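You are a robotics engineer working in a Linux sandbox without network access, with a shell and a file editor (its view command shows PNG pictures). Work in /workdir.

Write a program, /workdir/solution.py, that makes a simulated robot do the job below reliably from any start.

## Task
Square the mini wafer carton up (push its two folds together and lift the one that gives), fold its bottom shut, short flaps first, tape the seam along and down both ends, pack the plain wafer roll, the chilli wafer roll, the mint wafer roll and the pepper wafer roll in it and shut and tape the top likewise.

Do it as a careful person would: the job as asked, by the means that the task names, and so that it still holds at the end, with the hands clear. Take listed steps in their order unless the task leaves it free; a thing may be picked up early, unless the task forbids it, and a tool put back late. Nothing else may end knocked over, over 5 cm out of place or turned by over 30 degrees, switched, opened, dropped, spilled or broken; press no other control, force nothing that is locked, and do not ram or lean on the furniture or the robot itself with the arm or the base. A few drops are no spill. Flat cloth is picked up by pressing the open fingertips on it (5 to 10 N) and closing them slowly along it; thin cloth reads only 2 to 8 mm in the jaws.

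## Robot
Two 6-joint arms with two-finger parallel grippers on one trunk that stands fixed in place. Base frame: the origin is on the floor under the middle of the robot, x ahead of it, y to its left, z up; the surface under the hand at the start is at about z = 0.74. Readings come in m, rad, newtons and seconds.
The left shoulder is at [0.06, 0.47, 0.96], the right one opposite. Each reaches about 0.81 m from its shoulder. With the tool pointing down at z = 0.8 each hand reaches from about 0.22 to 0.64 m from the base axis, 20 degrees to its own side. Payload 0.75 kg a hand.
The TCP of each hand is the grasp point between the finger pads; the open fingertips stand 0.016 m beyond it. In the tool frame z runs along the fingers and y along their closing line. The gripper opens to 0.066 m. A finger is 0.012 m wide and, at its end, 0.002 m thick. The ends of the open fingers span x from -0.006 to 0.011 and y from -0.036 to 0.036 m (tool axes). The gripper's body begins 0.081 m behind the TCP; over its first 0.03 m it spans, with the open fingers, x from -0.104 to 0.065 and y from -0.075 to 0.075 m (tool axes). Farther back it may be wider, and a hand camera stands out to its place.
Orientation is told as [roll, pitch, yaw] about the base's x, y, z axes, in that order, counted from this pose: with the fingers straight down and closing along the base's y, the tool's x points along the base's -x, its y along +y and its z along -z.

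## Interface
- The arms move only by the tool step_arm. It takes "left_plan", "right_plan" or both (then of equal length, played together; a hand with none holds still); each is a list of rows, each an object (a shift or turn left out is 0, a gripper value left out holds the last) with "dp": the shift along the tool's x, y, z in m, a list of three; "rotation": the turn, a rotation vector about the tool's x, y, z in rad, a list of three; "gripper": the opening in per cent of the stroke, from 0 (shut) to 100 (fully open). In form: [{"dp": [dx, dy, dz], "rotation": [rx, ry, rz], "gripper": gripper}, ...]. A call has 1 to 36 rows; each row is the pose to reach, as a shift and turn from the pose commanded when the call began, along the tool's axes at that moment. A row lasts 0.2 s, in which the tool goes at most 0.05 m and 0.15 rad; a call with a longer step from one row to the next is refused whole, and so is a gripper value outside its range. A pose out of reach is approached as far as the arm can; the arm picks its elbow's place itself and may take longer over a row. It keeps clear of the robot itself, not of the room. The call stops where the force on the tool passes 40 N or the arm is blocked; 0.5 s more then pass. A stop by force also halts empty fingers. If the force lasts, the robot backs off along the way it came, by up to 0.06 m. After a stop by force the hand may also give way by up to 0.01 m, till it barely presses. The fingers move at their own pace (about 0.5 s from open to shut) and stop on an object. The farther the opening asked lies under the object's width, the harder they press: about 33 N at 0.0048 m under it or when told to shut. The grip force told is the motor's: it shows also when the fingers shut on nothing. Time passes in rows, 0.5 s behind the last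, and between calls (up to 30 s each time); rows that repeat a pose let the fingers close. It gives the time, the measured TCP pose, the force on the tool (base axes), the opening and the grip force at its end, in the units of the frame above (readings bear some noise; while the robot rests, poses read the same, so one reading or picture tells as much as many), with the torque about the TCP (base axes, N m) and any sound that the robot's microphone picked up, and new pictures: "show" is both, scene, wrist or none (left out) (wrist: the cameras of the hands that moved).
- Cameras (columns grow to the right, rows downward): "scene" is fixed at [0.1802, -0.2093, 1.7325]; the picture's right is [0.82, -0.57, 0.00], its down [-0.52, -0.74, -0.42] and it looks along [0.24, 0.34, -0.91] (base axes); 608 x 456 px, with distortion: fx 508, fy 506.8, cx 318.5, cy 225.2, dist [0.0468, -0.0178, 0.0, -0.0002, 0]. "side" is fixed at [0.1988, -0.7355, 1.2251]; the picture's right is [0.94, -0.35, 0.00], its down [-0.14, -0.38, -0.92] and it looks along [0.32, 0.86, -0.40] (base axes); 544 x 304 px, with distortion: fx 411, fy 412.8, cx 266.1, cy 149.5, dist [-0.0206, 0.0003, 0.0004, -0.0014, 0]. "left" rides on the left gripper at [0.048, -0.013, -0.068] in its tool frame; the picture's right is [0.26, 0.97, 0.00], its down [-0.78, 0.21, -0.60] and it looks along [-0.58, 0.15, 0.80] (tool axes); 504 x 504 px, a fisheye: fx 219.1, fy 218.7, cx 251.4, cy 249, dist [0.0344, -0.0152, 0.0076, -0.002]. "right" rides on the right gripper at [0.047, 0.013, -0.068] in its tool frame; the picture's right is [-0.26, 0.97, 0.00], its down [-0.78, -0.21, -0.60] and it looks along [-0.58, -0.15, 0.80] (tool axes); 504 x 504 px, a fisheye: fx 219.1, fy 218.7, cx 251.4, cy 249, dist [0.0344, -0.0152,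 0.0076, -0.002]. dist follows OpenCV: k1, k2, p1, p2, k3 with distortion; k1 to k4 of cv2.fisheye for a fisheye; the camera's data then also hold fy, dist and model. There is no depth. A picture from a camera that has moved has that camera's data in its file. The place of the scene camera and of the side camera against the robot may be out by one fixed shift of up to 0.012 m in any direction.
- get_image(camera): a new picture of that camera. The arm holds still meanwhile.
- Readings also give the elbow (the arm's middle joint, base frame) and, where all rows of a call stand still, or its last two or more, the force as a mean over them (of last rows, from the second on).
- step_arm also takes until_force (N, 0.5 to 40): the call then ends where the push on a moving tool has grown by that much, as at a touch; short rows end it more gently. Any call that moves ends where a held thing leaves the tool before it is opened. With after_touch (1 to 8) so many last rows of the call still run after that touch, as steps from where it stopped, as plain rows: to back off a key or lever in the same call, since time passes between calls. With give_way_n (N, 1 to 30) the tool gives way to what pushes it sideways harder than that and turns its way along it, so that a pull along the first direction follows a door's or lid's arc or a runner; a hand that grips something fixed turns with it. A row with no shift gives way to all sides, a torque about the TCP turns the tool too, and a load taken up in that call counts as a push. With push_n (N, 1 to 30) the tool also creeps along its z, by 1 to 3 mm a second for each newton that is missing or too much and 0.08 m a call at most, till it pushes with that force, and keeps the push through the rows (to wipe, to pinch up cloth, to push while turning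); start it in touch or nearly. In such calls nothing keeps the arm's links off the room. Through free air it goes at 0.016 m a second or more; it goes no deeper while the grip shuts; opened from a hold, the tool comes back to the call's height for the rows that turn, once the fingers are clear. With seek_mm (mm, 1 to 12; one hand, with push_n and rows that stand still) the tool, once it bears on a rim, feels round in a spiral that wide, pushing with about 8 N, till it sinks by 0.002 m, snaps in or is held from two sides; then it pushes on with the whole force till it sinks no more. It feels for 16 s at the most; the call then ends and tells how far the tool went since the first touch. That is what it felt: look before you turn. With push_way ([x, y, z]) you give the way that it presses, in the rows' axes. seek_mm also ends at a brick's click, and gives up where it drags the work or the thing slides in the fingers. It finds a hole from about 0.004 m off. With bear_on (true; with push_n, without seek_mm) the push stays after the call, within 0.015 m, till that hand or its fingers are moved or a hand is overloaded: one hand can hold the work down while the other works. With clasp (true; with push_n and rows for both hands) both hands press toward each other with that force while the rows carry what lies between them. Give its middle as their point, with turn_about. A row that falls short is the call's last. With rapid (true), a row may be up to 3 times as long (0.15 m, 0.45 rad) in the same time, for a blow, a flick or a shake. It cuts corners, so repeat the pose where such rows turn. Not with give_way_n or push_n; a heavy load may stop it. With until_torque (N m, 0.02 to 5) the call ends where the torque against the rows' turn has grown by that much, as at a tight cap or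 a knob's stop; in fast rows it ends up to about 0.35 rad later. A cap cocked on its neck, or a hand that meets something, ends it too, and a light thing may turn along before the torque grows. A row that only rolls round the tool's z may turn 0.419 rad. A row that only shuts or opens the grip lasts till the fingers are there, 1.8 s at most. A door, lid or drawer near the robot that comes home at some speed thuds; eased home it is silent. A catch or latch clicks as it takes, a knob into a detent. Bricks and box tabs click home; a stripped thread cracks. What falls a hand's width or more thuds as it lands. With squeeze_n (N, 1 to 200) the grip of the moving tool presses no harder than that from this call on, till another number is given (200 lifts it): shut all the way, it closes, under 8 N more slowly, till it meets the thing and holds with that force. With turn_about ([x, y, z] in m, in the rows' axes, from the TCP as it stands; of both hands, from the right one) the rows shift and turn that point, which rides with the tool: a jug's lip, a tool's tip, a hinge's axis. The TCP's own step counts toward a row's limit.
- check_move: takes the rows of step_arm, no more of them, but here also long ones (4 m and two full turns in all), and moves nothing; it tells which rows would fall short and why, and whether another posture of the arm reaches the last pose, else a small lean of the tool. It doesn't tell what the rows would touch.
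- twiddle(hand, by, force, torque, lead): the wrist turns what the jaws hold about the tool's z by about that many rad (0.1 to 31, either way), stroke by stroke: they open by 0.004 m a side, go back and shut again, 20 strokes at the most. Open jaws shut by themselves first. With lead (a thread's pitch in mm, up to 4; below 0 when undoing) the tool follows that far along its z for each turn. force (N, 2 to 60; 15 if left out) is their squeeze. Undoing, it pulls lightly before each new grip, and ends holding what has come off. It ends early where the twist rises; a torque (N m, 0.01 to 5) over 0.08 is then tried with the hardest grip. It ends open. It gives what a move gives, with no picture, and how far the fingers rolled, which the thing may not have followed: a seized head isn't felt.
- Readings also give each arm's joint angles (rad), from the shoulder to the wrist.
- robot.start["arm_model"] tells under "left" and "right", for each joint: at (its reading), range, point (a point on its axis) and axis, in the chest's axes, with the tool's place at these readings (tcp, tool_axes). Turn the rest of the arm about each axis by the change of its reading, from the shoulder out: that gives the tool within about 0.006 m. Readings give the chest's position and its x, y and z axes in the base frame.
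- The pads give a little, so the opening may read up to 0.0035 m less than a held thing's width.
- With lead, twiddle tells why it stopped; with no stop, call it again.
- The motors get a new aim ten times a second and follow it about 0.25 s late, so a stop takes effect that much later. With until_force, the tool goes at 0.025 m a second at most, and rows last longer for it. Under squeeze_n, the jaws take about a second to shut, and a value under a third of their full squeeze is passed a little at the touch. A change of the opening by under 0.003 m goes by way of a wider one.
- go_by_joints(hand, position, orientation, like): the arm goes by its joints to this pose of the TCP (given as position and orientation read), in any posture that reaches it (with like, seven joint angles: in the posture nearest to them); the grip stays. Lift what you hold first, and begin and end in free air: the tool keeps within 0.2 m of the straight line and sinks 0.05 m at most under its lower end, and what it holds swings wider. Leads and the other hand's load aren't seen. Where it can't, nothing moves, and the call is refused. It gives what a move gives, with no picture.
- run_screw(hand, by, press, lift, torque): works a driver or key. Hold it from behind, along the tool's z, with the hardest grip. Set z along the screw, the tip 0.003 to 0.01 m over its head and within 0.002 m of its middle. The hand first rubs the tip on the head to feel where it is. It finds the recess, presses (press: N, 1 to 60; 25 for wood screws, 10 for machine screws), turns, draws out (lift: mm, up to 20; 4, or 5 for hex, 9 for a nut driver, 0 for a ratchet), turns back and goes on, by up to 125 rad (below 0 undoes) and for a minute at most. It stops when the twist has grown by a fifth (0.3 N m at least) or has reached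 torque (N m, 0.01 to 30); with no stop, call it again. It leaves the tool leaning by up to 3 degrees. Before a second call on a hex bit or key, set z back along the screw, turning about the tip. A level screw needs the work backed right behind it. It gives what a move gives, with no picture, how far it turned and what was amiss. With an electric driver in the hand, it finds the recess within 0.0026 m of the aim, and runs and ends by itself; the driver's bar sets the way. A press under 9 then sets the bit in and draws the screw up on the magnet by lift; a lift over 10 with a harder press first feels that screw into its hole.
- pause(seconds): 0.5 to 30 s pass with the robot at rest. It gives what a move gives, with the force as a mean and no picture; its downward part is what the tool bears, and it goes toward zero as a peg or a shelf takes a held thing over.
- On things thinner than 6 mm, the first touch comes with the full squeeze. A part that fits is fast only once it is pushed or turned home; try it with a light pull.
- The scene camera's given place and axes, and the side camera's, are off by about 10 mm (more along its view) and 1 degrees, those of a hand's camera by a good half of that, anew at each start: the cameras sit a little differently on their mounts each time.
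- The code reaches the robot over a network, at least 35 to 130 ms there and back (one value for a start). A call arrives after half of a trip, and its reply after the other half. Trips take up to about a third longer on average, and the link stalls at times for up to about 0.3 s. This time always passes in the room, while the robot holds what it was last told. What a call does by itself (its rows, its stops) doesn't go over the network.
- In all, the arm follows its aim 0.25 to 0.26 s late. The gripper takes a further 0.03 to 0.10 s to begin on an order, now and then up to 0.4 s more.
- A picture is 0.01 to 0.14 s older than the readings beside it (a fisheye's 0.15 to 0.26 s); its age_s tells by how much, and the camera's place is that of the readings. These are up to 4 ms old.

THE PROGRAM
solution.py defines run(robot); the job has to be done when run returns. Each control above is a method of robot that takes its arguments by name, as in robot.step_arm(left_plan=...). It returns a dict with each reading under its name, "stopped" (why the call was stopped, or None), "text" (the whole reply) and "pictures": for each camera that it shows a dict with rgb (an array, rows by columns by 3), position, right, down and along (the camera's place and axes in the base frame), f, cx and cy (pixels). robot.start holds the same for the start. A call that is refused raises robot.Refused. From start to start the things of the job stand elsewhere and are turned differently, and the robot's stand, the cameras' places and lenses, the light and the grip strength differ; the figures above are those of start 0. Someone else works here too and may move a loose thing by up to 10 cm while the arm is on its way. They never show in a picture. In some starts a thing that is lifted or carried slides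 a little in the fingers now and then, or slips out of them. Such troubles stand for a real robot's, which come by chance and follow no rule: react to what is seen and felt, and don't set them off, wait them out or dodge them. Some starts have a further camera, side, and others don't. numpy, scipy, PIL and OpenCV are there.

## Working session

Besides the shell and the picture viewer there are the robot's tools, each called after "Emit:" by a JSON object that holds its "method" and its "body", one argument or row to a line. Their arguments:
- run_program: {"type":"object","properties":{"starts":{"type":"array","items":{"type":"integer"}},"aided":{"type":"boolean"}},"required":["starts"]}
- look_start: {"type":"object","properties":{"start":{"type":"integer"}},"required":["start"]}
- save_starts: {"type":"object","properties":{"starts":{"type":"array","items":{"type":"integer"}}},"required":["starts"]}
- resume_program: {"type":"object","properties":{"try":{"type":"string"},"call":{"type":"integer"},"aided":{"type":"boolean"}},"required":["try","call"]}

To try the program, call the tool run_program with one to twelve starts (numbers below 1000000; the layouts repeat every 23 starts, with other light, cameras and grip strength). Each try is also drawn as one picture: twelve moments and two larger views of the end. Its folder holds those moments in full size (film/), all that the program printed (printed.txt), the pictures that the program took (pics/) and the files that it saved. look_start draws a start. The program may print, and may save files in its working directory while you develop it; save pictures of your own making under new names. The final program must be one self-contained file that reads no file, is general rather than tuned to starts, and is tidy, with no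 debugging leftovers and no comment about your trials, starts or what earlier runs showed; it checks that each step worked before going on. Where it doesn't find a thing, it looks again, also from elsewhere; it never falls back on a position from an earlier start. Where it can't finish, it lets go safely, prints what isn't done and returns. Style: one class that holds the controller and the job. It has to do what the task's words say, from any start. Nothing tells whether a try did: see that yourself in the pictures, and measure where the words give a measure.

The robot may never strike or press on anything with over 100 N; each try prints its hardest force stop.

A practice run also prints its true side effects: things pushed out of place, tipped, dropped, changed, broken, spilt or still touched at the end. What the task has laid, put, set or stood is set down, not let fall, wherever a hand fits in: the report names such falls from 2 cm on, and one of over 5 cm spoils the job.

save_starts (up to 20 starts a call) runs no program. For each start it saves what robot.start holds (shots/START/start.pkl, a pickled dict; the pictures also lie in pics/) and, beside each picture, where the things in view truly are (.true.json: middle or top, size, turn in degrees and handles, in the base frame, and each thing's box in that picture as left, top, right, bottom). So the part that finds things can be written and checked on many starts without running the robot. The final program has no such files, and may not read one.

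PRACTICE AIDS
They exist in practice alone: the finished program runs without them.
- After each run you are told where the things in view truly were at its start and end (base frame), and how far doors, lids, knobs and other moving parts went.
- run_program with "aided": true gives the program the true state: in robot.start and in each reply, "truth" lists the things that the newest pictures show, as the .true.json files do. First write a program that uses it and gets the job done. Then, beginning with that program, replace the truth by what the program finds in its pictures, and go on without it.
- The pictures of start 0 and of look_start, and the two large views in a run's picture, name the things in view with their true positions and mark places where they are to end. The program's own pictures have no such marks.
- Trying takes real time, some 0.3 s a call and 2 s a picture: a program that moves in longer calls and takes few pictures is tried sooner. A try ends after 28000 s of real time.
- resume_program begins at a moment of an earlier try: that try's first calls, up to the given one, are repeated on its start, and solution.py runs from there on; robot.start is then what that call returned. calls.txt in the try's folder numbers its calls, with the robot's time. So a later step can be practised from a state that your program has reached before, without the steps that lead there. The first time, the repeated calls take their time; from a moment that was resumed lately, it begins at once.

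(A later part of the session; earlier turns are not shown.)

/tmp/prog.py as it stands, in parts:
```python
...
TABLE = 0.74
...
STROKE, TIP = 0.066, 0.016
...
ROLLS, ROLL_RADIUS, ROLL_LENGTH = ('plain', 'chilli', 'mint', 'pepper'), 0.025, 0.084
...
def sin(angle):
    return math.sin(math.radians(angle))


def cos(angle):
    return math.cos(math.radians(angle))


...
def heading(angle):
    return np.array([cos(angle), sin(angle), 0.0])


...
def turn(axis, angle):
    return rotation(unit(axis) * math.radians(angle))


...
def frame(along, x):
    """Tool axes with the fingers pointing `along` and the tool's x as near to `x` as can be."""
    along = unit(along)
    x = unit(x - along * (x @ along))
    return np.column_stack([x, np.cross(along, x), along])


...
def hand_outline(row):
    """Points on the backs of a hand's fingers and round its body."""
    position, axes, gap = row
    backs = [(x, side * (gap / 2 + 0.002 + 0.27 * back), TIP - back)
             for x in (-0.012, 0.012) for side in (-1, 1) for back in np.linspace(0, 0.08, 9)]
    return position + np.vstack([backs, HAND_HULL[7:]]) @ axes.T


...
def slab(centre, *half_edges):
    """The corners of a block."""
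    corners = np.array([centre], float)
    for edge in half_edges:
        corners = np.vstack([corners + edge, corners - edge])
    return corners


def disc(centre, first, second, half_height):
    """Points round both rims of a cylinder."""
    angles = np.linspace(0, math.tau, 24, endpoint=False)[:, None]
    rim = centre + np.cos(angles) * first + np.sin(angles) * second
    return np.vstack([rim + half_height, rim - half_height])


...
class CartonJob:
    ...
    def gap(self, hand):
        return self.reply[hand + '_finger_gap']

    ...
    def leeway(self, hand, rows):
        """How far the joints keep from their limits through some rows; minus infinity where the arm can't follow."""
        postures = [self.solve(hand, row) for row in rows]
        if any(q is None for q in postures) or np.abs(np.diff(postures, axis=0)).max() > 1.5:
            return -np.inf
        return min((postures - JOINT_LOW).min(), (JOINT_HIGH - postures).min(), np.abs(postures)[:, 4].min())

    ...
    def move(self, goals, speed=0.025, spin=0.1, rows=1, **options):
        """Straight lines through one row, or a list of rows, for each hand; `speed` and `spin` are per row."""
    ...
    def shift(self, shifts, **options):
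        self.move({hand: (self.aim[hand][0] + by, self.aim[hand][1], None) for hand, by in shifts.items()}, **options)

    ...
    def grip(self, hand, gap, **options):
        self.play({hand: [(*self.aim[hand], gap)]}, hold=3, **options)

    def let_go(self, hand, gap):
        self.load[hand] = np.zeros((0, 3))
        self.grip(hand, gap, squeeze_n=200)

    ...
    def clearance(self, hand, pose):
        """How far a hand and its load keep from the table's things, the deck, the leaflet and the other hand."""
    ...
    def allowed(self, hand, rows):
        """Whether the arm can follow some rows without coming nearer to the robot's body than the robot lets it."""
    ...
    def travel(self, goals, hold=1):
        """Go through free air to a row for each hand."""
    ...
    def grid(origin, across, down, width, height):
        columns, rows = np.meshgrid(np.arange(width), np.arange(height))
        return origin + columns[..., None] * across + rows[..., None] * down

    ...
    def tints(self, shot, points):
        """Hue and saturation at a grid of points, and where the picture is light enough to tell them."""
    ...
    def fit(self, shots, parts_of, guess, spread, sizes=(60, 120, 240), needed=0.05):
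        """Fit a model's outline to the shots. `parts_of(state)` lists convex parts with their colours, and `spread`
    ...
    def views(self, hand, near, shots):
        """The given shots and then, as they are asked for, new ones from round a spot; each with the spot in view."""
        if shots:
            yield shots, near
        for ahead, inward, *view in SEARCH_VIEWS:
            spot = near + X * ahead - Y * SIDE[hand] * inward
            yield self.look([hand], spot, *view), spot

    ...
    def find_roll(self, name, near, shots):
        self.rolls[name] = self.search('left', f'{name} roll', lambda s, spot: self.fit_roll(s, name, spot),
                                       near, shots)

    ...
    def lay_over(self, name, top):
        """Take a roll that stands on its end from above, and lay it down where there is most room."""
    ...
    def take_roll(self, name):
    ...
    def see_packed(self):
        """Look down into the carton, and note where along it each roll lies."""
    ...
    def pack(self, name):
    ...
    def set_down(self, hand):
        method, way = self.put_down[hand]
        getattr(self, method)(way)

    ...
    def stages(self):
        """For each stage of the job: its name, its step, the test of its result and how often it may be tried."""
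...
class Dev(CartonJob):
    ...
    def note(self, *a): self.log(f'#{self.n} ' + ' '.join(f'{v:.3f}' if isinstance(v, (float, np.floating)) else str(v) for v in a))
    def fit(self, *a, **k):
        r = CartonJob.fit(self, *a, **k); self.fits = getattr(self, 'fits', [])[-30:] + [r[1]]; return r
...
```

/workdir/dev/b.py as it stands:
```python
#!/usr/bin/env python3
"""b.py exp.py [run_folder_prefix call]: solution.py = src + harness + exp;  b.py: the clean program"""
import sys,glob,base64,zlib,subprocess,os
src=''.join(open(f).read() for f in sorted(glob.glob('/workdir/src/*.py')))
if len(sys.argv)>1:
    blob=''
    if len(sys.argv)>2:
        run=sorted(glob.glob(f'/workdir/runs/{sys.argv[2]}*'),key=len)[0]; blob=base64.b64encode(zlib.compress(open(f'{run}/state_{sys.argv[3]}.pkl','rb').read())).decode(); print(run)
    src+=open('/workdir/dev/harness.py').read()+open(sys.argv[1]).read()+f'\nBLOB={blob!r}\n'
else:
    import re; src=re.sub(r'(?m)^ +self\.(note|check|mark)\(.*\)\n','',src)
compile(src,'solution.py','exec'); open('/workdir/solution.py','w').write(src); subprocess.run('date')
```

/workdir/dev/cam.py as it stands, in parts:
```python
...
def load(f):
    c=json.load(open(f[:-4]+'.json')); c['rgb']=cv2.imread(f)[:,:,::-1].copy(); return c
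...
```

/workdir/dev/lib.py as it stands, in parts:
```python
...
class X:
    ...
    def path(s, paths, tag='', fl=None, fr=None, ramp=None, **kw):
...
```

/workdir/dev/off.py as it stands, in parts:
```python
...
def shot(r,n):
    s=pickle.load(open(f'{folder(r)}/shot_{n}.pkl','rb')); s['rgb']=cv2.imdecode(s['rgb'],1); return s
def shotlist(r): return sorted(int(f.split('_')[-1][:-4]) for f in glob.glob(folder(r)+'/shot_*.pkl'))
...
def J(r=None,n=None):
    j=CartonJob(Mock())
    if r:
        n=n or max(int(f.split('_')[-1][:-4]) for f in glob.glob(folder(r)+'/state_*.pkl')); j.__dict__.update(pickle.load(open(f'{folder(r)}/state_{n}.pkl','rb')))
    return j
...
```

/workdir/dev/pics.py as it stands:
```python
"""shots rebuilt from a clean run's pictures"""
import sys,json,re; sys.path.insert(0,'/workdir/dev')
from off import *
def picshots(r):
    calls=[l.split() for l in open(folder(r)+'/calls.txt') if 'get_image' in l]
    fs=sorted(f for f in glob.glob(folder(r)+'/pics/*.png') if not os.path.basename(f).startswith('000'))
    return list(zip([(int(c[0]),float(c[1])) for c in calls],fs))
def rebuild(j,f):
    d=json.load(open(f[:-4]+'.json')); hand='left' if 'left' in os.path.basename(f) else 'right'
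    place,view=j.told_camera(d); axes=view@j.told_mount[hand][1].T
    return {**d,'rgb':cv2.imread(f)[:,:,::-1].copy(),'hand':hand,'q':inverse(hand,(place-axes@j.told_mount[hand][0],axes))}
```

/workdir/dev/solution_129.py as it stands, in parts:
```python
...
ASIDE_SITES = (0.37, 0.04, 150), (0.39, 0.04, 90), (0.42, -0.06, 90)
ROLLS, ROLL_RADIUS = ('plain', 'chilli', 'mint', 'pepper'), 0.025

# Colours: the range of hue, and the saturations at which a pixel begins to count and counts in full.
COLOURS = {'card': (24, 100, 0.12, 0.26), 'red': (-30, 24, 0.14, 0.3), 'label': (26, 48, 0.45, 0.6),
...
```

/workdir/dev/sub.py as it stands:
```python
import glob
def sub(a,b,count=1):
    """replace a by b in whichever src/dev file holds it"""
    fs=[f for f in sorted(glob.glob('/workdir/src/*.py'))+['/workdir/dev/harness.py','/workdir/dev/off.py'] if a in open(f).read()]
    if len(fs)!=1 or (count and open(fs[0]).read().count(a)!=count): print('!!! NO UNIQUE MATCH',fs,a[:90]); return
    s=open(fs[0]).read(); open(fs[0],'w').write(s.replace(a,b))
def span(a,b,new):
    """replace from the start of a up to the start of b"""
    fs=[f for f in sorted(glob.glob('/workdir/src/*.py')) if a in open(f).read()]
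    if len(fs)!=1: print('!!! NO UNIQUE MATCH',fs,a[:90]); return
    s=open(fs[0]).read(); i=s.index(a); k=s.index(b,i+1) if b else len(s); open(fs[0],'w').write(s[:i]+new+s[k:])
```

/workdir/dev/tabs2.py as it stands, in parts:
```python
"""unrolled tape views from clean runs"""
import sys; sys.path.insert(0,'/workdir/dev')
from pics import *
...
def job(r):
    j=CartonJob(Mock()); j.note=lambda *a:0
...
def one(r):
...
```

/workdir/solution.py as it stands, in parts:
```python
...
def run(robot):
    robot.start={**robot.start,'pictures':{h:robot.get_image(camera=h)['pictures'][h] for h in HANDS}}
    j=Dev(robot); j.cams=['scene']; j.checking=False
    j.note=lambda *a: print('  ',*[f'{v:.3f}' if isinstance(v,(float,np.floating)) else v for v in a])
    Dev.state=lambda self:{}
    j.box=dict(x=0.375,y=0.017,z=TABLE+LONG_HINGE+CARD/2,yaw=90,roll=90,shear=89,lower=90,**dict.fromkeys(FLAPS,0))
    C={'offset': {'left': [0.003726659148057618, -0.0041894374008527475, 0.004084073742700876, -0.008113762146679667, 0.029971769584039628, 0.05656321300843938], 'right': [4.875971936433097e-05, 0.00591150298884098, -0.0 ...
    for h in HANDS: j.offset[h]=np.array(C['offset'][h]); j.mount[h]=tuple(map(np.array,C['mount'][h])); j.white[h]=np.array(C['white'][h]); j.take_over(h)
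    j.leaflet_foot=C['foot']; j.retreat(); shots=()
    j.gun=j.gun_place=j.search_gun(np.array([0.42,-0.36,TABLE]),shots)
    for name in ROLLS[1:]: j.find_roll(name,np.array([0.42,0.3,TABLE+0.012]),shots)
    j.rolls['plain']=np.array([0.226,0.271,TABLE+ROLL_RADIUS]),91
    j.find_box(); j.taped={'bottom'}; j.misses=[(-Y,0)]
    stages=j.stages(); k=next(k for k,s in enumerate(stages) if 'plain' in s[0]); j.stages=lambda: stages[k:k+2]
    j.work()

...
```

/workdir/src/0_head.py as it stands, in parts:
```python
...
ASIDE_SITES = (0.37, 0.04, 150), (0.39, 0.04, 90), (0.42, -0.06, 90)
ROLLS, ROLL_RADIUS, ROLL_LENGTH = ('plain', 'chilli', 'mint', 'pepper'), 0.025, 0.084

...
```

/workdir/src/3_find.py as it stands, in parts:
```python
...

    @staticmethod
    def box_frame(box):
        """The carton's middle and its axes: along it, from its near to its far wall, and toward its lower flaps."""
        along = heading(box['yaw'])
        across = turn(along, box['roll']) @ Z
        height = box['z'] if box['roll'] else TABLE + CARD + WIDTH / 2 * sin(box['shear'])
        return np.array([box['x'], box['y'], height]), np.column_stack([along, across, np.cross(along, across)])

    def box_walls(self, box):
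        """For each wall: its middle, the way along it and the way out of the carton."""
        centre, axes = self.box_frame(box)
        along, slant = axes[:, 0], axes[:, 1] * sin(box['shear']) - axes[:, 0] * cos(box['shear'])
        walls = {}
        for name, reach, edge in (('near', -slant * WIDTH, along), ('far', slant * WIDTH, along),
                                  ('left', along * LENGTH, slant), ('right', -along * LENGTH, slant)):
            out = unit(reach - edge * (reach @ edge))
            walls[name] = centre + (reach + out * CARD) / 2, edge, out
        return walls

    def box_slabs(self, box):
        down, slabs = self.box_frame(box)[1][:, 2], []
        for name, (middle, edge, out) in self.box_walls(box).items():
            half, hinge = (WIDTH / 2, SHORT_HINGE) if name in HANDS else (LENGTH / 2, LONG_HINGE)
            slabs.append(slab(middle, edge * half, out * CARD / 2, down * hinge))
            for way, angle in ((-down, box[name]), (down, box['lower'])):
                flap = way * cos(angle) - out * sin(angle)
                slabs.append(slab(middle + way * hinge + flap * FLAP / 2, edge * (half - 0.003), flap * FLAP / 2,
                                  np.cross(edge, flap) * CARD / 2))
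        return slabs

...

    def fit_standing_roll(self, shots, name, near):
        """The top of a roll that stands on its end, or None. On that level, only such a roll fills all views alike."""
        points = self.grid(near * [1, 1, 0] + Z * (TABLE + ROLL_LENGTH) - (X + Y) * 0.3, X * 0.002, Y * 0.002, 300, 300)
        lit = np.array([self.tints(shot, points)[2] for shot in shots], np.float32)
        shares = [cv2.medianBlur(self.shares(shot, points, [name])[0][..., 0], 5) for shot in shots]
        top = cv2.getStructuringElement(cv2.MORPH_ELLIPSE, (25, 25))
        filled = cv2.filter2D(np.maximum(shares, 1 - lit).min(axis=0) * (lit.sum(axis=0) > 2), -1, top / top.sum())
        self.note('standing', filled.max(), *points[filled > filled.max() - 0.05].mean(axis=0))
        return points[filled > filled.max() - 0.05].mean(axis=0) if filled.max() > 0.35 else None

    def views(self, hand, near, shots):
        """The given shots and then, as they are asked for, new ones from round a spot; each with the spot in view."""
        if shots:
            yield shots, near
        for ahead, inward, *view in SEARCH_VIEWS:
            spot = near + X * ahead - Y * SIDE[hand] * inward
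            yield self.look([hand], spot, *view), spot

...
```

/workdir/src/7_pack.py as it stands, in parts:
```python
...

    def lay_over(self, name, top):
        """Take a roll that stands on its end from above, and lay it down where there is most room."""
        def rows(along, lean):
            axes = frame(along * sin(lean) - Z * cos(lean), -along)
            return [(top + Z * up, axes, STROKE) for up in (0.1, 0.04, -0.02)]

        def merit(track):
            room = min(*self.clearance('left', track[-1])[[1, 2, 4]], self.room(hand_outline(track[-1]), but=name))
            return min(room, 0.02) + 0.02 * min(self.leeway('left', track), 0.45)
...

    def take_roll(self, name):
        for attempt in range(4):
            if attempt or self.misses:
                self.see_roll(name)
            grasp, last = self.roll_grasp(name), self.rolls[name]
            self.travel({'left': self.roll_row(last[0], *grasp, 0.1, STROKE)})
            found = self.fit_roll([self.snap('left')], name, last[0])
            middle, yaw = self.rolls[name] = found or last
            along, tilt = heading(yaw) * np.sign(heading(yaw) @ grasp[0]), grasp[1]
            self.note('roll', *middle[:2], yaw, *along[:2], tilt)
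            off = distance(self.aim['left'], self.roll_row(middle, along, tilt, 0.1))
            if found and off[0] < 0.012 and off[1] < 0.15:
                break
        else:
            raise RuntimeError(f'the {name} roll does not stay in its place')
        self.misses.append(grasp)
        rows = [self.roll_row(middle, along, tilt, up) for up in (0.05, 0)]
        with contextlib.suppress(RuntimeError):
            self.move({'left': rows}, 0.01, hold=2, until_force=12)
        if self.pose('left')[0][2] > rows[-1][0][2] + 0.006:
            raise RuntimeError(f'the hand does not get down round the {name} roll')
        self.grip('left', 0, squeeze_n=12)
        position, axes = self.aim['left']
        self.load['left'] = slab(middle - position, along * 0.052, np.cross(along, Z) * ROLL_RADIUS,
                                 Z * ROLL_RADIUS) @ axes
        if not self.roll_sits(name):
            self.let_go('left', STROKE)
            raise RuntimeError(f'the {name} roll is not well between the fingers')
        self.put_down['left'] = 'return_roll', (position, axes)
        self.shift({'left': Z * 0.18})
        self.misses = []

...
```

View /tmp/a.png

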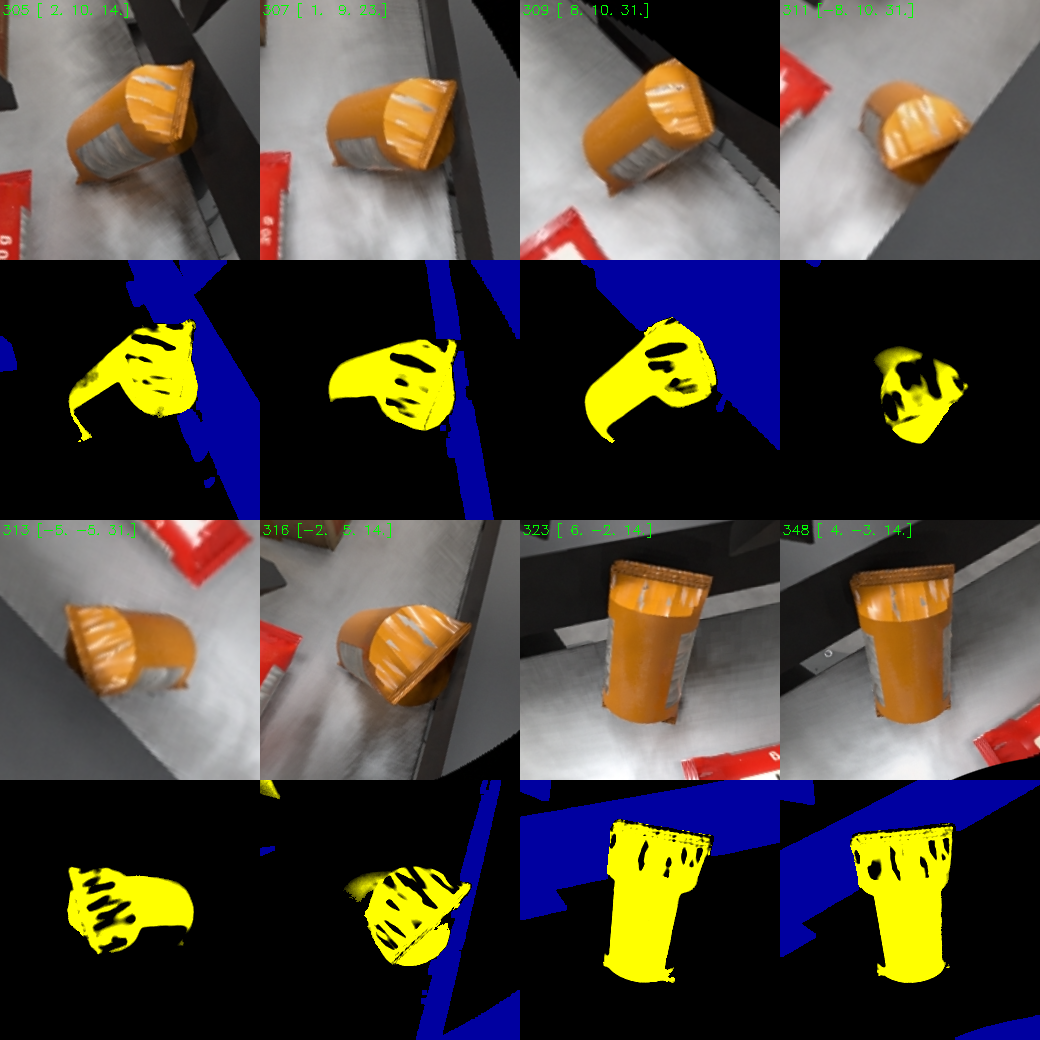

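```bash
cd /workdir; cat > /tmp/e.py <<'E'
import sys; sys.path.insert(0,'/workdir/dev')
from sub import *
sub("""ROLLS, ROLL_RADIUS, ROLL_LENGTH = ('plain', 'chilli', 'mint', 'pepper'), 0.025, 0.084""",
    """ROLLS, ROLL_RADIUS = ('plain', 'chilli', 'mint', 'pepper'), 0.025
# How a roll can rest on the table (height, lean): lying, on a tapered end, and upright.
ROLL_RESTS = (ROLL_RADIUS, 90), (0.043, 31), (0.051, 0)""")
span('''    def fit_standing_roll(''','''    def views(self, hand''',
'''    @staticmethod
    def roll_frame(roll):
        """A roll's middle and its axes: across its crimped ends, along them, and toward its upper end."""
        return np.array([roll['x'], roll['y'], roll['z']]), turn(Z, roll['yaw']) @ turn(Y, roll['lean'])

    def fit_standing_roll(self, shots, name, near):
        """A roll that stands on its end, or None: it shows at one spot in all views, higher than a lying one."""
        def parts(roll):
            middle, axes = self.roll_frame(roll)
            outline = np.vstack([disc(0 * Z, X * ROLL_RADIUS, Y * ROLL_RADIUS, Z * 0.036),
                                 slab(0 * Z, Y * 0.026, Z * 0.051)])
            return [(middle + outline @ axes.T, name)]

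        points = self.grid(near * [1, 1, 0] + Z * (TABLE + 0.07) - (X + Y) * 0.3, X * 0.002, Y * 0.002, 300, 300)
        lit = np.array([self.tints(shot, points)[2] for shot in shots], np.float32)
        shares = [cv2.dilate(self.shares(shot, points, [name])[0][..., 0], np.ones((3, 3))) for shot in shots]
        filled = cv2.blur(np.maximum(shares, 1 - lit).min(axis=0) * (lit.sum(axis=0) > 2), (21, 21))
        x, y, _ = points.reshape(-1, 3)[filled.argmax()]
        self.note('filled', filled.max(), x, y)
        if filled.max() < 0.15:
            return None
        spread = {'x': 0.03, 'y': 0.03, 'yaw': 40}
        fits = [self.fit(shots, parts, dict(x=x, y=y, z=TABLE + z, yaw=yaw, lean=lean), spread, (40, 60, 120))
                for z, lean in ROLL_RESTS for yaw in range(0, 360 if lean % 90 else 180, 60)]
        roll, fitting = max(fits, key=lambda fit: fit[1])
        self.note('standing', fitting, *roll.values(), [round(float(fit[1]), 2) for fit in fits])
        return roll if fitting > 0.55 and roll['lean'] < 90 else None

''')
span('''    def lay_over(self''','''    def take_roll(self, name):''',
'''    def lay_over(self, name, roll):
        """Take a roll that stands on its end from above, and lay it down where there is most room."""
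        middle, axes = self.roll_frame(roll)

        def hand(along, lean):
            return frame(along * sin(lean) - Z * cos(lean), -along)

        def rows(grasp):
            way, lean = grasp
            return [(middle + axes[:, 2] * 0.018 + Z * up, hand(heading(roll['yaw']) * way, lean), STROKE)
                    for up in (0.11, 0.05, 0)]

        def merit(grasp):
            low = rows(grasp)[-1]
            room = min(*self.clearance('left', low)[[1, 2, 4]], self.room(hand_outline(low), but=name), 0.015)
            return room + 0.02 * min(self.leeway('left', rows(grasp)), 0.45)

        def space(spot):
            return min(self.room(slab(spot, X * 0.03, Y * 0.05, 0 * Z), but=name), 0.06) - 0.1 * abs(spot[0] - 0.38)

        grasps = sorted(((1, 20), (1, 0), (1, 35), (-1, 35)), key=merit, reverse=True)
        grasp = next((grasp for grasp in grasps if self.allowed('left', rows(grasp))), None)
        if not grasp:
            raise RuntimeError(f'the {name} roll stands out of reach')
        spot = max((np.array([x, y, TABLE + ROLL_RADIUS]) for x in np.arange(0.28, 0.5, 0.02) for y in (0.38, 0.45)),
                   key=space)
        self.travel({'left': rows(grasp)[0]})
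        self.move({'left': rows(grasp)[1:]}, 0.01, hold=2, until_force=12)
        self.grip('left', 0, squeeze_n=12)
        if not 0.04 < self.gap('left') < 0.056:
            self.let_go('left', STROKE)
            raise RuntimeError(f'the {name} roll is not well between the fingers')
        position, tool = self.aim['left']
        self.load['left'] = slab(middle - position, *(axes * [ROLL_RADIUS, ROLL_RADIUS, 0.052]).T) @ tool
        self.put_down['left'] = 'return_roll', (spot, hand(Y, grasp[0] * roll['lean'] + grasp[1] - 40))
        self.rolls[name] = spot, 90
        self.shift({'left': Z * 0.12})
        self.set_down('left')

    def see_roll(self, name):
        """Look for a roll from several sides, and lay it down if it stands on its end."""
        near = self.rolls[name][0]
        shots = [shot for view, _ in itertools.islice(self.views('left', near, ()), 4) for shot in view]
        if roll := self.fit_standing_roll(shots, name, near):
            self.lay_over(name, roll)
        self.find_roll(name, self.rolls[name][0], () if roll else shots)

''')
E
python /tmp/e.py
cat > /tmp/v.py <<'E'
import sys,time; sys.path.insert(0,'/workdir/dev')
from tabs2 import *
j,L=job('130_start230')
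j.note=lambda *a: print('  ',*[f'{v:.3f}' if isinstance(v,(float,np.floating)) else v for v in a])
shots=[rebuild(j,f) for (n,t),f in L if n in (307,309,311,313)]
for name in ROLLS:
    t=time.time(); print(name,bool(j.fit_standing_roll(shots,name,np.array([0.3,0.271,0.765]))),time.time()-t)
j=J('129_start276',236); j.note=lambda *a: print('  ',*[f'{v:.3f}' if isinstance(v,(float,np.floating)) else v for v in a])
S=shotlist('133_start276'); print(S)
for ns in ((253,255,257,259),):
  for name in ROLLS: print(name,bool(j.fit_standing_roll([shot('133_start276',n) for n in ns],name,np.array([0.3,0.271,0.765]))))
E
OMP_NUM_THREADS=1 python /tmp/v.py
```

```text
   filled 0.741 0.196 0.233
   standing 0.623 0.209 0.226 0.783 144.385 31 [0.44, 0.42, 0.45, 0.45, 0.51, 0.62, 0.61, 0.43, 0.43, 0.45, 0.43, 0.46]
plain True 6.60258674621582
   filled 0.057 0.278 0.241
chilli False 0.08805441856384277
   filled 0.401 0.392 0.325
   standing 0.782 0.417 0.353 0.765 94.745 90 [0.57, 0.78, 0.78, 0.47, 0.64, 0.63, 0.62, 0.51, 0.49, 0.6, 0.61, 0.59]
mint False 6.539874315261841
   filled 0.475 0.460 0.299
   standing 0.742 0.513 0.319 0.765 62.121 90 [0.63, 0.74, 0.64, 0.5, 0.6, 0.59, 0.56, 0.62, 0.54, 0.49, 0.49, 0.49]
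pepper False 5.983625888824463
[238, 251, 253, 255, 257, 259, 261, 271, 273, 276, 288, 302, 304, 306, 308, 310, 312, 315, 327, 340, 342, 344, 346, 348, 350, 353, 365, 379, 381, 383, 385, 387, 389, 391, 393, 395, 397, 400]
   filled 0.031 0.222 0.231
plain False
   filled 0.912 0.310 0.299
   standing 0.737 0.311 0.298 0.791 66.273 0 [0.47, 0.44, 0.45, 0.53, 0.52, 0.58, 0.58, 0.51, 0.51, 0.68, 0.74, 0.73]
chilli True
   filled 0.283 0.396 0.327
   standing 0.777 0.416 0.353 0.765 94.792 90 [0.52, 0.77, 0.78, 0.54, 0.64, 0.64, 0.6, 0.52, 0.52, 0.52, 0.54, 0.53]
mint False
   filled 0.338 0.464 0.301
   standing 0.718 0.511 0.318 0.765 63.149 90 [0.64, 0.72, 0.54, 0.51, 0.61, 0.6, 0.62, 0.55, 0.5, 0.52, 0.5, 0.51]
pepper False
```

```bash
cd /workdir; cat > /tmp/e.py <<'E'
import sys; sys.path.insert(0,'/workdir/dev')
from sub import *
sub("if filled.max() < 0.15:","if filled.max() < 0.4:")
sub("if fitting > 0.55 and roll['lean'] < 90","if fitting > 0.5 and roll['lean'] < 90")
sub('''        self.move({'left': rows(grasp)[1:]}, 0.01, hold=2, until_force=12)
        self.grip('left', 0, squeeze_n=12)
        if not 0.04 < self.gap('left') < 0.056:
            self.let_go('left', STROKE)
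            raise RuntimeError(f'the {name} roll is not well between the fingers')
''','''        with contextlib.suppress(RuntimeError):
            self.move({'left': rows(grasp)[1:]}, 0.01, hold=2, until_force=12)
        self.grip('left', 0, squeeze_n=12)
        if not 0.04 < self.gap('left') < 0.056:
            self.let_go('left', STROKE)
            self.shift({'left': Z * 0.12})
            return
''')
E
python /tmp/e.py; sed -i 's/stages\[k:k+2\]/stages[k:k+1]/' dev/e.py; python dev/b.py dev/e.py
```

```text
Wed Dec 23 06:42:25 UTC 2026
```

Emit:
{"method": "resume_program", "body": {
  "try": "130_start230",
  "call": 297
}}

```text
start 230: the program ran to its end; ended at 3068 s after 1211 calls; force stops 0; side effects: none; picture: runs/136_start230/film.png
truly, at the start (base frame, m): mini wafer carton middle [0.469, 0.064, 0.742], turned -104.0 degrees; plain wafer roll middle [0.23, 0.271, 0.765], turned -89.0 degrees; mini wafer carton inside top [0.435, 0.072, 0.816], turned -104.0 degrees; chilli wafer roll middle [0.305, 0.28, 0.765], turned -93.0 degrees; mint wafer roll middle [0.423, 0.352, 0.765], turned -86.0 degrees; pepper wafer roll middle [0.518, 0.318, 0.765], turned -118.0 degrees; mini wafer carton back bottom flap middle [0.358, -0.058, 0.751], turned to 0.0 degrees (shut 90.0, open 0.0); mini wafer carton front bottom flap middle [0.393, 0.083, 0.742], turned to 0.0 degrees (shut 90.0, open 0.0); mini wafer carton right bottom flap middle [0.35, -0.105, 0.744], turned to -0.0 degrees (shut 90.0, open 0.0); mini wafer carton left bottom flap middle [0.409, 0.128, 0.748], turned to 0.0 degrees (shut 90.0, open 0.0); mini wafer carton back wall middle [0.433, -0.077, 0.751], turned to 178.0 degrees (shut 90.0, open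 0.0); mini wafer carton left wall middle [0.48, 0.11, 0.748], turned to 2.0 degrees (shut 90.0, open 0.0); mini wafer carton back top flap middle [0.508, -0.096, 0.751], turned to 0.0 degrees (shut 90.0, open 0.0); mini wafer carton front top flap middle [0.544, 0.044, 0.742], turned to 0.0 degrees (shut 90.0, open 0.0); mini wafer carton left top flap middle [0.552, 0.092, 0.748], turned to 0.0 degrees (shut 90.0, open 0.0); red tape gun middle [0.384, -0.326, 0.769], turned 10.0 degrees
truly, at the end (base frame, m): mini wafer carton middle [0.45, 0.015, 0.782], turned -90.0 degrees; plain wafer roll middle [0.215, 0.226, 0.782], turned 152.0 degrees; mini wafer carton inside top [0.376, 0.016, 0.748], turned -90.0 degrees; chilli wafer roll middle [0.306, 0.28, 0.765], turned -93.0 degrees; mint wafer roll middle [0.423, 0.352, 0.765], turned -86.0 degrees; pepper wafer roll middle [0.518, 0.318, 0.765], turned -118.0 degrees; red tape gun middle [0.389, -0.33, 0.769], turned 10.0 degrees; mini wafer carton left top flap middle [0.377, 0.136, 0.856], turned to 0.0 degrees (shut 90.0, open 0.0); mini wafer carton right top flap middle [0.375, -0.107, 0.856], turned to -0.0 degrees (shut 90.0, open 0.0); mini wafer carton left wall middle [0.377, 0.136, 0.782], turned to 89.0 degrees (shut 90.0, open 0.0); mini wafer carton right wall middle [0.375, -0.107, 0.782], turned to 89.0 degrees (shut 90.0, open 0.0); mini wafer carton left bottom flap middle [0.377, 0.099, 0.746], turned to 89.8 degrees (shut 90.0, open 0.0); mini wafer carton back top flap middle [0.302, 0.014, 0.86], turned to 0.5 degrees (shut 90.0, open 0.0)
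truly, parts that move: mini wafer carton back bottom flap turns from 90 (shut) to 0 (open) degrees: 0 at the start, 0 to 90.1 on the way, 90.1 at the end; mini wafer carton front bottom flap turns from 90 (shut) to 0 (open) degrees: 0 at the start, 0 to 90.1 on the way, 90.1 at the end; mini wafer carton right bottom flap turns from 90 (shut) to 0 (open) degrees: -0 at the start, -0 to 89.8 on the way, 89.8 at the end; mini wafer carton left bottom flap turns from 90 (shut) to 0 (open) degrees: 0 at the start, 0 to 89.8 on the way, 89.8 at the end; mini wafer carton back wall turns from 90 (shut) to 0 (open) degrees: 178 at the start, 91 to 178 on the way, 91 at the end; mini wafer carton left wall turns from 90 (shut) to 0 (open) degrees: 2 at the start, 2 to 89 on the way, 89 at the end; mini wafer carton back top flap turns from 90 (shut) to 0 (open) degrees: 0 at the start, 0 to 0.5 on the way, 0.5 at the end; mini wafer carton front top flap turns from 90 (shut) to 0 (open) degrees: 0 at the start, 0 to 0.4 on the way, 0.4 at the end
44, 0.45, 0.45, 0.46]
   roll 0.201 0.230 136.219 -0.722 0.692 -9
   filled 0.659 0.197 0.234
   standing 0.623 0.207 0.228 0.783 148.617 31 [0.47, 0.42, 0.45, 0.45, 0.48, 0.62, 0.62, 0.46, 0.45, 0.48, 0.47, 0.47]
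   roll 0.202 0.231 136.169 -0.721 0.693 -9
   filled 0.690 0.198 0.233
   standing 0.631 0.207 0.228 0.783 148.688 31 [0.47, 0.41, 0.45, 0.45, 0.48, 0.63, 0.63, 0.47, 0.43, 0.47, 0.47, 0.47]
   roll 0.203 0.229 139.399 -0.759 0.651 -9
   filled 0.725 0.197 0.233
   standing 0.638 0.207 0.228 0.783 149.421 31 [0.48, 0.43, 0.45, 0.45, 0.49, 0.64, 0.64, 0.47, 0.44, 0.48, 0.46, 0.48]
   roll 0.202 0.231 136.169 -0.721 0.693 -9
Trouble while trying to pack the plain roll: the plain roll does not stay in its place.
   packed
   filled 0.677 0.198 0.235
   standing 0.618 0.206 0.228 0.783 148.928 31 [0.48, 0.42, 0.45, 0.45, 0.49, 0.61, 0.62, 0.47, 0.45, 0.47, 0.46, 0.46]
   roll 0.201 0.232 136.169 -0.721 0.693 -9
   filled 0.711 0.197 0.234
   standing 0.628 0.207 0.228 0.783 149.268 31 [0.48, 0.42, 0.45, 0.44, 0.5, 0.62, 0.63, 0.48, 0.44, 0.48, 0.47, 0.47]
   roll 0.202 0.231 139.399 -0.759 0.651 -9
   filled 0.723 0.196 0.233
   standing 0.628 0.207 0.228 0.783 148.676 31 [0.48, 0.45, 0.45, 0.45, 0.49, 0.62, 0.63, 0.46, 0.45, 0.48, 0.48, 0.47]
   roll 0.201 0.231 135.000 -0.707 0.707 -9
   filled 0.649 0.197 0.233
   standing 0.610 0.207 0.228 0.783 148.565 31 [0.48, 0.44, 0.46, 0.46, 0.47, 0.61, 0.61, 0.45, 0.43, 0.48, 0.47, 0.46]
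   roll 0.203 0.229 139.399 -0.759 0.651 -9
Trouble while trying to pack the plain roll: the plain roll does not stay in its place.
   packed
   filled 0.727 0.195 0.233
   standing 0.632 0.206 0.228 0.783 149.130 31 [0.48, 0.43, 0.44, 0.47, 0.47, 0.63, 0.63, 0.49, 0.43, 0.48, 0.48, 0.46]
   roll 0.202 0.230 139.236 -0.757 0.653 -9
   filled 0.701 0.196 0.234
   standing 0.622 0.207 0.228 0.783 148.959 31 [0.48, 0.43, 0.46, 0.46, 0.49, 0.62, 0.62, 0.46, 0.44, 0.48, 0.47, 0.46]
   roll 0.203 0.229 139.399 -0.759 0.651 -9
   filled 0.698 0.197 0.233
   standing 0.646 0.207 0.228 0.783 149.319 31 [0.48, 0.42, 0.46, 0.46, 0.5, 0.64, 0.65, 0.47, 0.45, 0.46, 0.46, 0.47]
   roll 0.202 0.230 138.366 -0.747 0.664 -9
   filled 0.729 0.196 0.234
   standing 0.636 0.207 0.228 0.783 148.826 31 [0.47, 0.43, 0.46, 0.45, 0.5, 0.63, 0.64, 0.46, 0.45, 0.47, 0.46, 0.46]
   roll 0.201 0.231 136.123 -0.721 0.693 -9
Trouble while trying to pack the plain roll: the plain roll does not stay in its place.
   packed
Not done: pack the plain roll.
```

```bash
cd /workdir; grep -n "lay_over" runs/136_start230/moves.txt | head -8 | cut -c1-220; grep -n "take_roll" runs/136_start230/moves.txt | head -4 | cut -c1-220; head -24 runs/136_start230/printed.txt | cut -c1-160
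```

```text
20:#36 lay_over |l 195,236,838 e=0,0,0 F=1,-1,1 g=66/0 
21:#37 lay_over |l 195,236,838 e=0,-0,-0 F=-0,1,-1 g=48/0 
22:#38 lay_over |l 197,236,958 e=2,-0,-0 F=-1,-0,-2 g=21/0 
41:#75 lay_over |l 195,235,838 e=0,0,0 F=1,-1,2 g=66/0 
42:#76 lay_over |l 196,234,837 e=1,-1,-1 F=0,-0,-1 g=48/0 
43:#77 lay_over |l 198,236,961 e=2,1,3 F=1,-1,-1 g=12/0 
62:#114 lay_over |l 195,236,836 e=0,0,0 F=0,0,1 g=66/0 
63:#115 lay_over |l 196,234,836 e=1,-1,-0 F=-0,0,-0 g=45/0 
   fit_gun 0
   fit_gun 0
   fit_gun 0.993 0.297 -0.362 9.943 0
   packed
   filled 0.738 0.194 0.235
   standing 0.625 0.207 0.227 0.783 144.292 31 [0.46, 0.44, 0.44, 0.45, 0.48, 0.62, 0.63, 0.44, 0.43, 0.46, 0.47, 0.44]
   roll 0.202 0.230 139.236 -0.757 0.653 -9
   filled 0.712 0.196 0.234
   standing 0.623 0.207 0.228 0.783 148.802 31 [0.48, 0.41, 0.44, 0.48, 0.46, 0.62, 0.62, 0.46, 0.45, 0.47, 0.47, 0.46]
   roll 0.202 0.232 137.121 -0.733 0.680 -9
   filled 0.695 0.196 0.232
   standing 0.619 0.206 0.228 0.783 148.317 31 [0.48, 0.44, 0.45, 0.46, 0.48, 0.62, 0.61, 0.45, 0.44, 0.48, 0.47, 0.46]
   roll 0.202 0.231 139.236 -0.757 0.653 -9
   filled 0.726 0.196 0.233
   standing 0.629 0.206 0.228 0.783 148.732 31 [0.48, 0.43, 0.44, 0.45, 0.47, 0.62, 0.63, 0.47, 0.44, 0.47, 0.47, 0.45]
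   roll 0.203 0.231 136.123 -0.721 0.693 -9
Trouble while trying to pack the plain roll: the plain roll does not stay in its place.
   packed
   filled 0.692 0.197 0.233
   standing 0.608 0.206 0.228 0.783 147.598 31 [0.47, 0.43, 0.45, 0.47, 0.47, 0.6, 0.61, 0.47, 0.44, 0.46, 0.46, 0.47]
   roll 0.202 0.231 136.123 -0.721 0.693 -9
   filled 0.693 0.198 0.233
   standing 0.629 0.207 0.228 0.783 148.745 31 [0.48, 0.43, 0.45, 0.46, 0.49, 0.63, 0.63, 0.46, 0.45, 0.49, 0.46, 0.47]
   roll 0.202 0.232 136.123 -0.721 0.693 -9
```

```bash
cd /workdir; cat > /tmp/e.py <<'E'
import sys; sys.path.insert(0,'/workdir/dev')
from sub import *
sub('''            way, lean = grasp
            return [(middle + axes[:, 2] * 0.018 + Z * up, hand(heading(roll['yaw']) * way, lean), STROKE)
                    for up in (0.11, 0.05, 0)]
''','''            tool = hand(heading(roll['yaw']) * grasp[0], grasp[1])
            return [(middle + axes[:, 2] * 0.015 - tool[:, 2] * back, tool, STROKE) for back in (0.12, 0.06, 0)]
''')
sub("""self.room(hand_outline(low), but=name), 0.015)""","""self.room(hand_outline(low), but=name), 0.025)""")
sub('''        if not 0.04 < self.gap('left') < 0.056:
            self.let_go('left', STROKE)
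            self.shift({'left': Z * 0.12})
            return
        position, tool = self.aim['left']
''','''        position, tool = self.aim['left']
        if not 0.04 < self.gap('left') < 0.056 or position[2] > middle[2] + 0.03:
            self.let_go('left', STROKE)
            self.move({'left': rows(grasp)[0]})
            return
''')
sub('''        self.shift({'left': Z * 0.12})
        self.set_down('left')''','''        self.shift({'left': Z * 0.07 - tool[:, 2] * 0.06})
        self.set_down('left')''')
E
python /tmp/e.py; python - <<'E'
s=open('/workdir/dev/e.py').read()
i=s.index("    stages=j.stages()")
s=s[:i]+"""    j.verbose=True; j.see_roll('plain'); j.verbose=False; print(j.rolls['plain'])
    if j.rolls['plain'][0][1]>0.33:
        j.misses=[]; j.see_packed(); j.pack('plain'); print(j.see_packed())
"""
open('/workdir/dev/e.py','w').write(s)
E
python dev/b.py dev/e.py
```

```text
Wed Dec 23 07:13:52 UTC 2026
```

Emit:
{"method": "resume_program", "body": {
  "try": "130_start230",
  "call": 297
}}

```text
start 230: the program crashed; ended at 675 s after 39 calls; force stops 0; side effects: roll plain is still touched; picture: runs/137_start230/film.png
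truly, at the start (base frame, m): mini wafer carton middle [0.469, 0.064, 0.742], turned -104.0 degrees; plain wafer roll middle [0.23, 0.271, 0.765], turned -89.0 degrees; mini wafer carton inside top [0.435, 0.072, 0.816], turned -104.0 degrees; chilli wafer roll middle [0.305, 0.28, 0.765], turned -93.0 degrees; mint wafer roll middle [0.423, 0.352, 0.765], turned -86.0 degrees; pepper wafer roll middle [0.518, 0.318, 0.765], turned -118.0 degrees; mini wafer carton back bottom flap middle [0.358, -0.058, 0.751], turned to 0.0 degrees (shut 90.0, open 0.0); mini wafer carton front bottom flap middle [0.393, 0.083, 0.742], turned to 0.0 degrees (shut 90.0, open 0.0); mini wafer carton right bottom flap middle [0.35, -0.105, 0.744], turned to -0.0 degrees (shut 90.0, open 0.0); mini wafer carton left bottom flap middle [0.409, 0.128, 0.748], turned to 0.0 degrees (shut 90.0, open 0.0); mini wafer carton back wall middle [0.433, -0.077, 0.751], turned to 178.0 degrees (shut 90.0, open 0.0); mini wafer carton left wall middle [0.48, 0.11, 0.748], turned to 2.0 degrees (shut 90.0, open 0.0); mini wafer carton back top flap middle [0.508, -0.096, 0.751], turned to 0.0 degrees (shut 90.0, open 0.0); mini wafer carton front top flap middle [0.544, 0.044, 0.742], turned to 0.0 degrees (shut 90.0, open 0.0); mini wafer carton left top flap middle [0.552, 0.092, 0.748], turned to 0.0 degrees (shut 90.0, open 0.0); red tape gun middle [0.384, -0.326, 0.769], turned 10.0 degrees
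truly, at the end (base frame, m): mini wafer carton middle [0.45, 0.015, 0.782], turned -90.0 degrees; plain wafer roll middle [0.214, 0.227, 0.782], turned 157.0 degrees; mini wafer carton inside top [0.376, 0.016, 0.748], turned -90.0 degrees; chilli wafer roll middle [0.306, 0.28, 0.765], turned -93.0 degrees; mint wafer roll middle [0.423, 0.352, 0.765], turned -86.0 degrees; pepper wafer roll middle [0.518, 0.318, 0.765], turned -118.0 degrees; mini wafer carton right top flap middle [0.375, -0.107, 0.856], turned to -0.0 degrees (shut 90.0, open 0.0); mini wafer carton left top flap middle [0.377, 0.136, 0.856], turned to 0.0 degrees (shut 90.0, open 0.0); mini wafer carton left wall middle [0.377, 0.136, 0.782], turned to 89.0 degrees (shut 90.0, open 0.0); mini wafer carton back top flap middle [0.302, 0.014, 0.86], turned to 0.5 degrees (shut 90.0, open 0.0); mini wafer carton left bottom flap middle [0.377, 0.099, 0.746], turned to 89.8 degrees (shut 90.0, open 0.0); mini wafer carton right wall middle [0.375, -0.107, 0.782], turned to 89.0 degrees (shut 90.0, open 0.0); mini wafer carton front top flap middle [0.45, 0.015, 0.86], turned to 0.4 degrees (shut 90.0, open 0.0); mini wafer carton back wall middle [0.302, 0.014, 0.782], turned to 91.0 degrees (shut 90.0, open 0.0); mini wafer carton back bottom flap middle [0.339, 0.014, 0.742], turned to 90.1 degrees (shut 90.0, open 0.0); mini wafer carton right bottom flap middle [0.375, -0.07, 0.746], turned to 89.8 degrees (shut 90.0, open 0.0)
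truly, parts that move: mini wafer carton back bottom flap turns from 90 (shut) to 0 (open) degrees: 0 at the start, 0 to 90.1 on the way, 90.1 at the end; mini wafer carton front bottom flap turns from 90 (shut) to 0 (open) degrees: 0 at the start, 0 to 90.1 on the way, 90.1 at the end; mini wafer carton right bottom flap turns from 90 (shut) to 0 (open) degrees: -0 at the start, -0 to 89.8 on the way, 89.8 at the end; mini wafer carton left bottom flap turns from 90 (shut) to 0 (open) degrees: 0 at the start, 0 to 89.8 on the way, 89.8 at the end; mini wafer carton back wall turns from 90 (shut) to 0 (open) degrees: 178 at the start, 91 to 178 on the way, 91 at the end; mini wafer carton left wall turns from 90 (shut) to 0 (open) degrees: 2 at the start, 2 to 89 on the way, 89 at the end; mini wafer carton back top flap turns from 90 (shut) to 0 (open) degrees: 0 at the start, 0 to 0.5 on the way, 0.5 at the end; mini wafer carton front top flap turns from 90 (shut) to 0 (open) degrees: 0 at the start, 0 to 0.4 on the way, 0.4 at the end
   fit_gun 0
   fit_gun 0
   fit_gun 0.991 0.297 -0.362 9.932 0
   filled 0.747 0.194 0.235
   standing 0.626 0.207 0.228 0.783 144.675 31 [0.45, 0.45, 0.45, 0.46, 0.49, 0.62, 0.63, 0.45, 0.44, 0.45, 0.46, 0.47]
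#34 lay_over |l 204,228,809 e=8,-7,29 F=1,-1,1 g=66/0 
#35 lay_over |l 204,228,808 e=8,-7,28 F=1,-0,2 g=43/10 
#36 lay_over |l 210,222,837 e=0,0,0 F=0,0,1 g=31/0  STOP stopped in row 3 (left hand): the held thing left the tool; the comman
Traceback (most recent call last):
  File "solution.py", line 2041, in run
    j.verbose=True; j.see_roll('plain'); j.verbose=False; print(j.rolls['plain'])
                    ~~~~~~~~~~^^^^^^^^^
  File "solution.py", line 1711, in see_roll
    self.lay_over(name, roll)
    ~~~~~~~~~~~~~^^^^^^^^^^^^
  File "solution.py", line 1703, in lay_over
    self.shift({'left': Z * 0.07 - tool[:, 2] * 0.06})
    ~~~~~~~~~~^^^^^^^^^^^^^^^^^^^^^^^^^^^^^^^^^^^^^^^^
  File "solution.py", line 360, in shift
    self.move({hand: (self.aim[hand][0] + by, self.aim[hand][1], None) for hand, by in shifts.items()}, **options)
    ~~~~~~~~~^^^^^^^^^^^^^^^^^^^^^^^^^^^^^^^^^^^^^^^^^^^^^^^^^^^^^^^^^^^^^^^^^^^^^^^^^^^^^^^^^^^^^^^^^^^^^^^^^^^^^
  File "solution.py", line 357, in move
    self.play(tracks, **options)
    ~~~~~~~~~^^^^^^^^^^^^^^^^^^^
  File "solution.py", line 1960, in play
    try: CartonJob.play(self, tracks, **o)
         ~~~~~~~~~~~~~~^^^^^^^^^^^^^^^^^^^
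  File "solution.py", line 344, in play
    raise RuntimeError(self.reply['stopped'] or 'an arm has fallen short of its aim')
RuntimeError: stopped in row 3 (left hand): the held thing left the tool; the commanded pose is now the measured one
```

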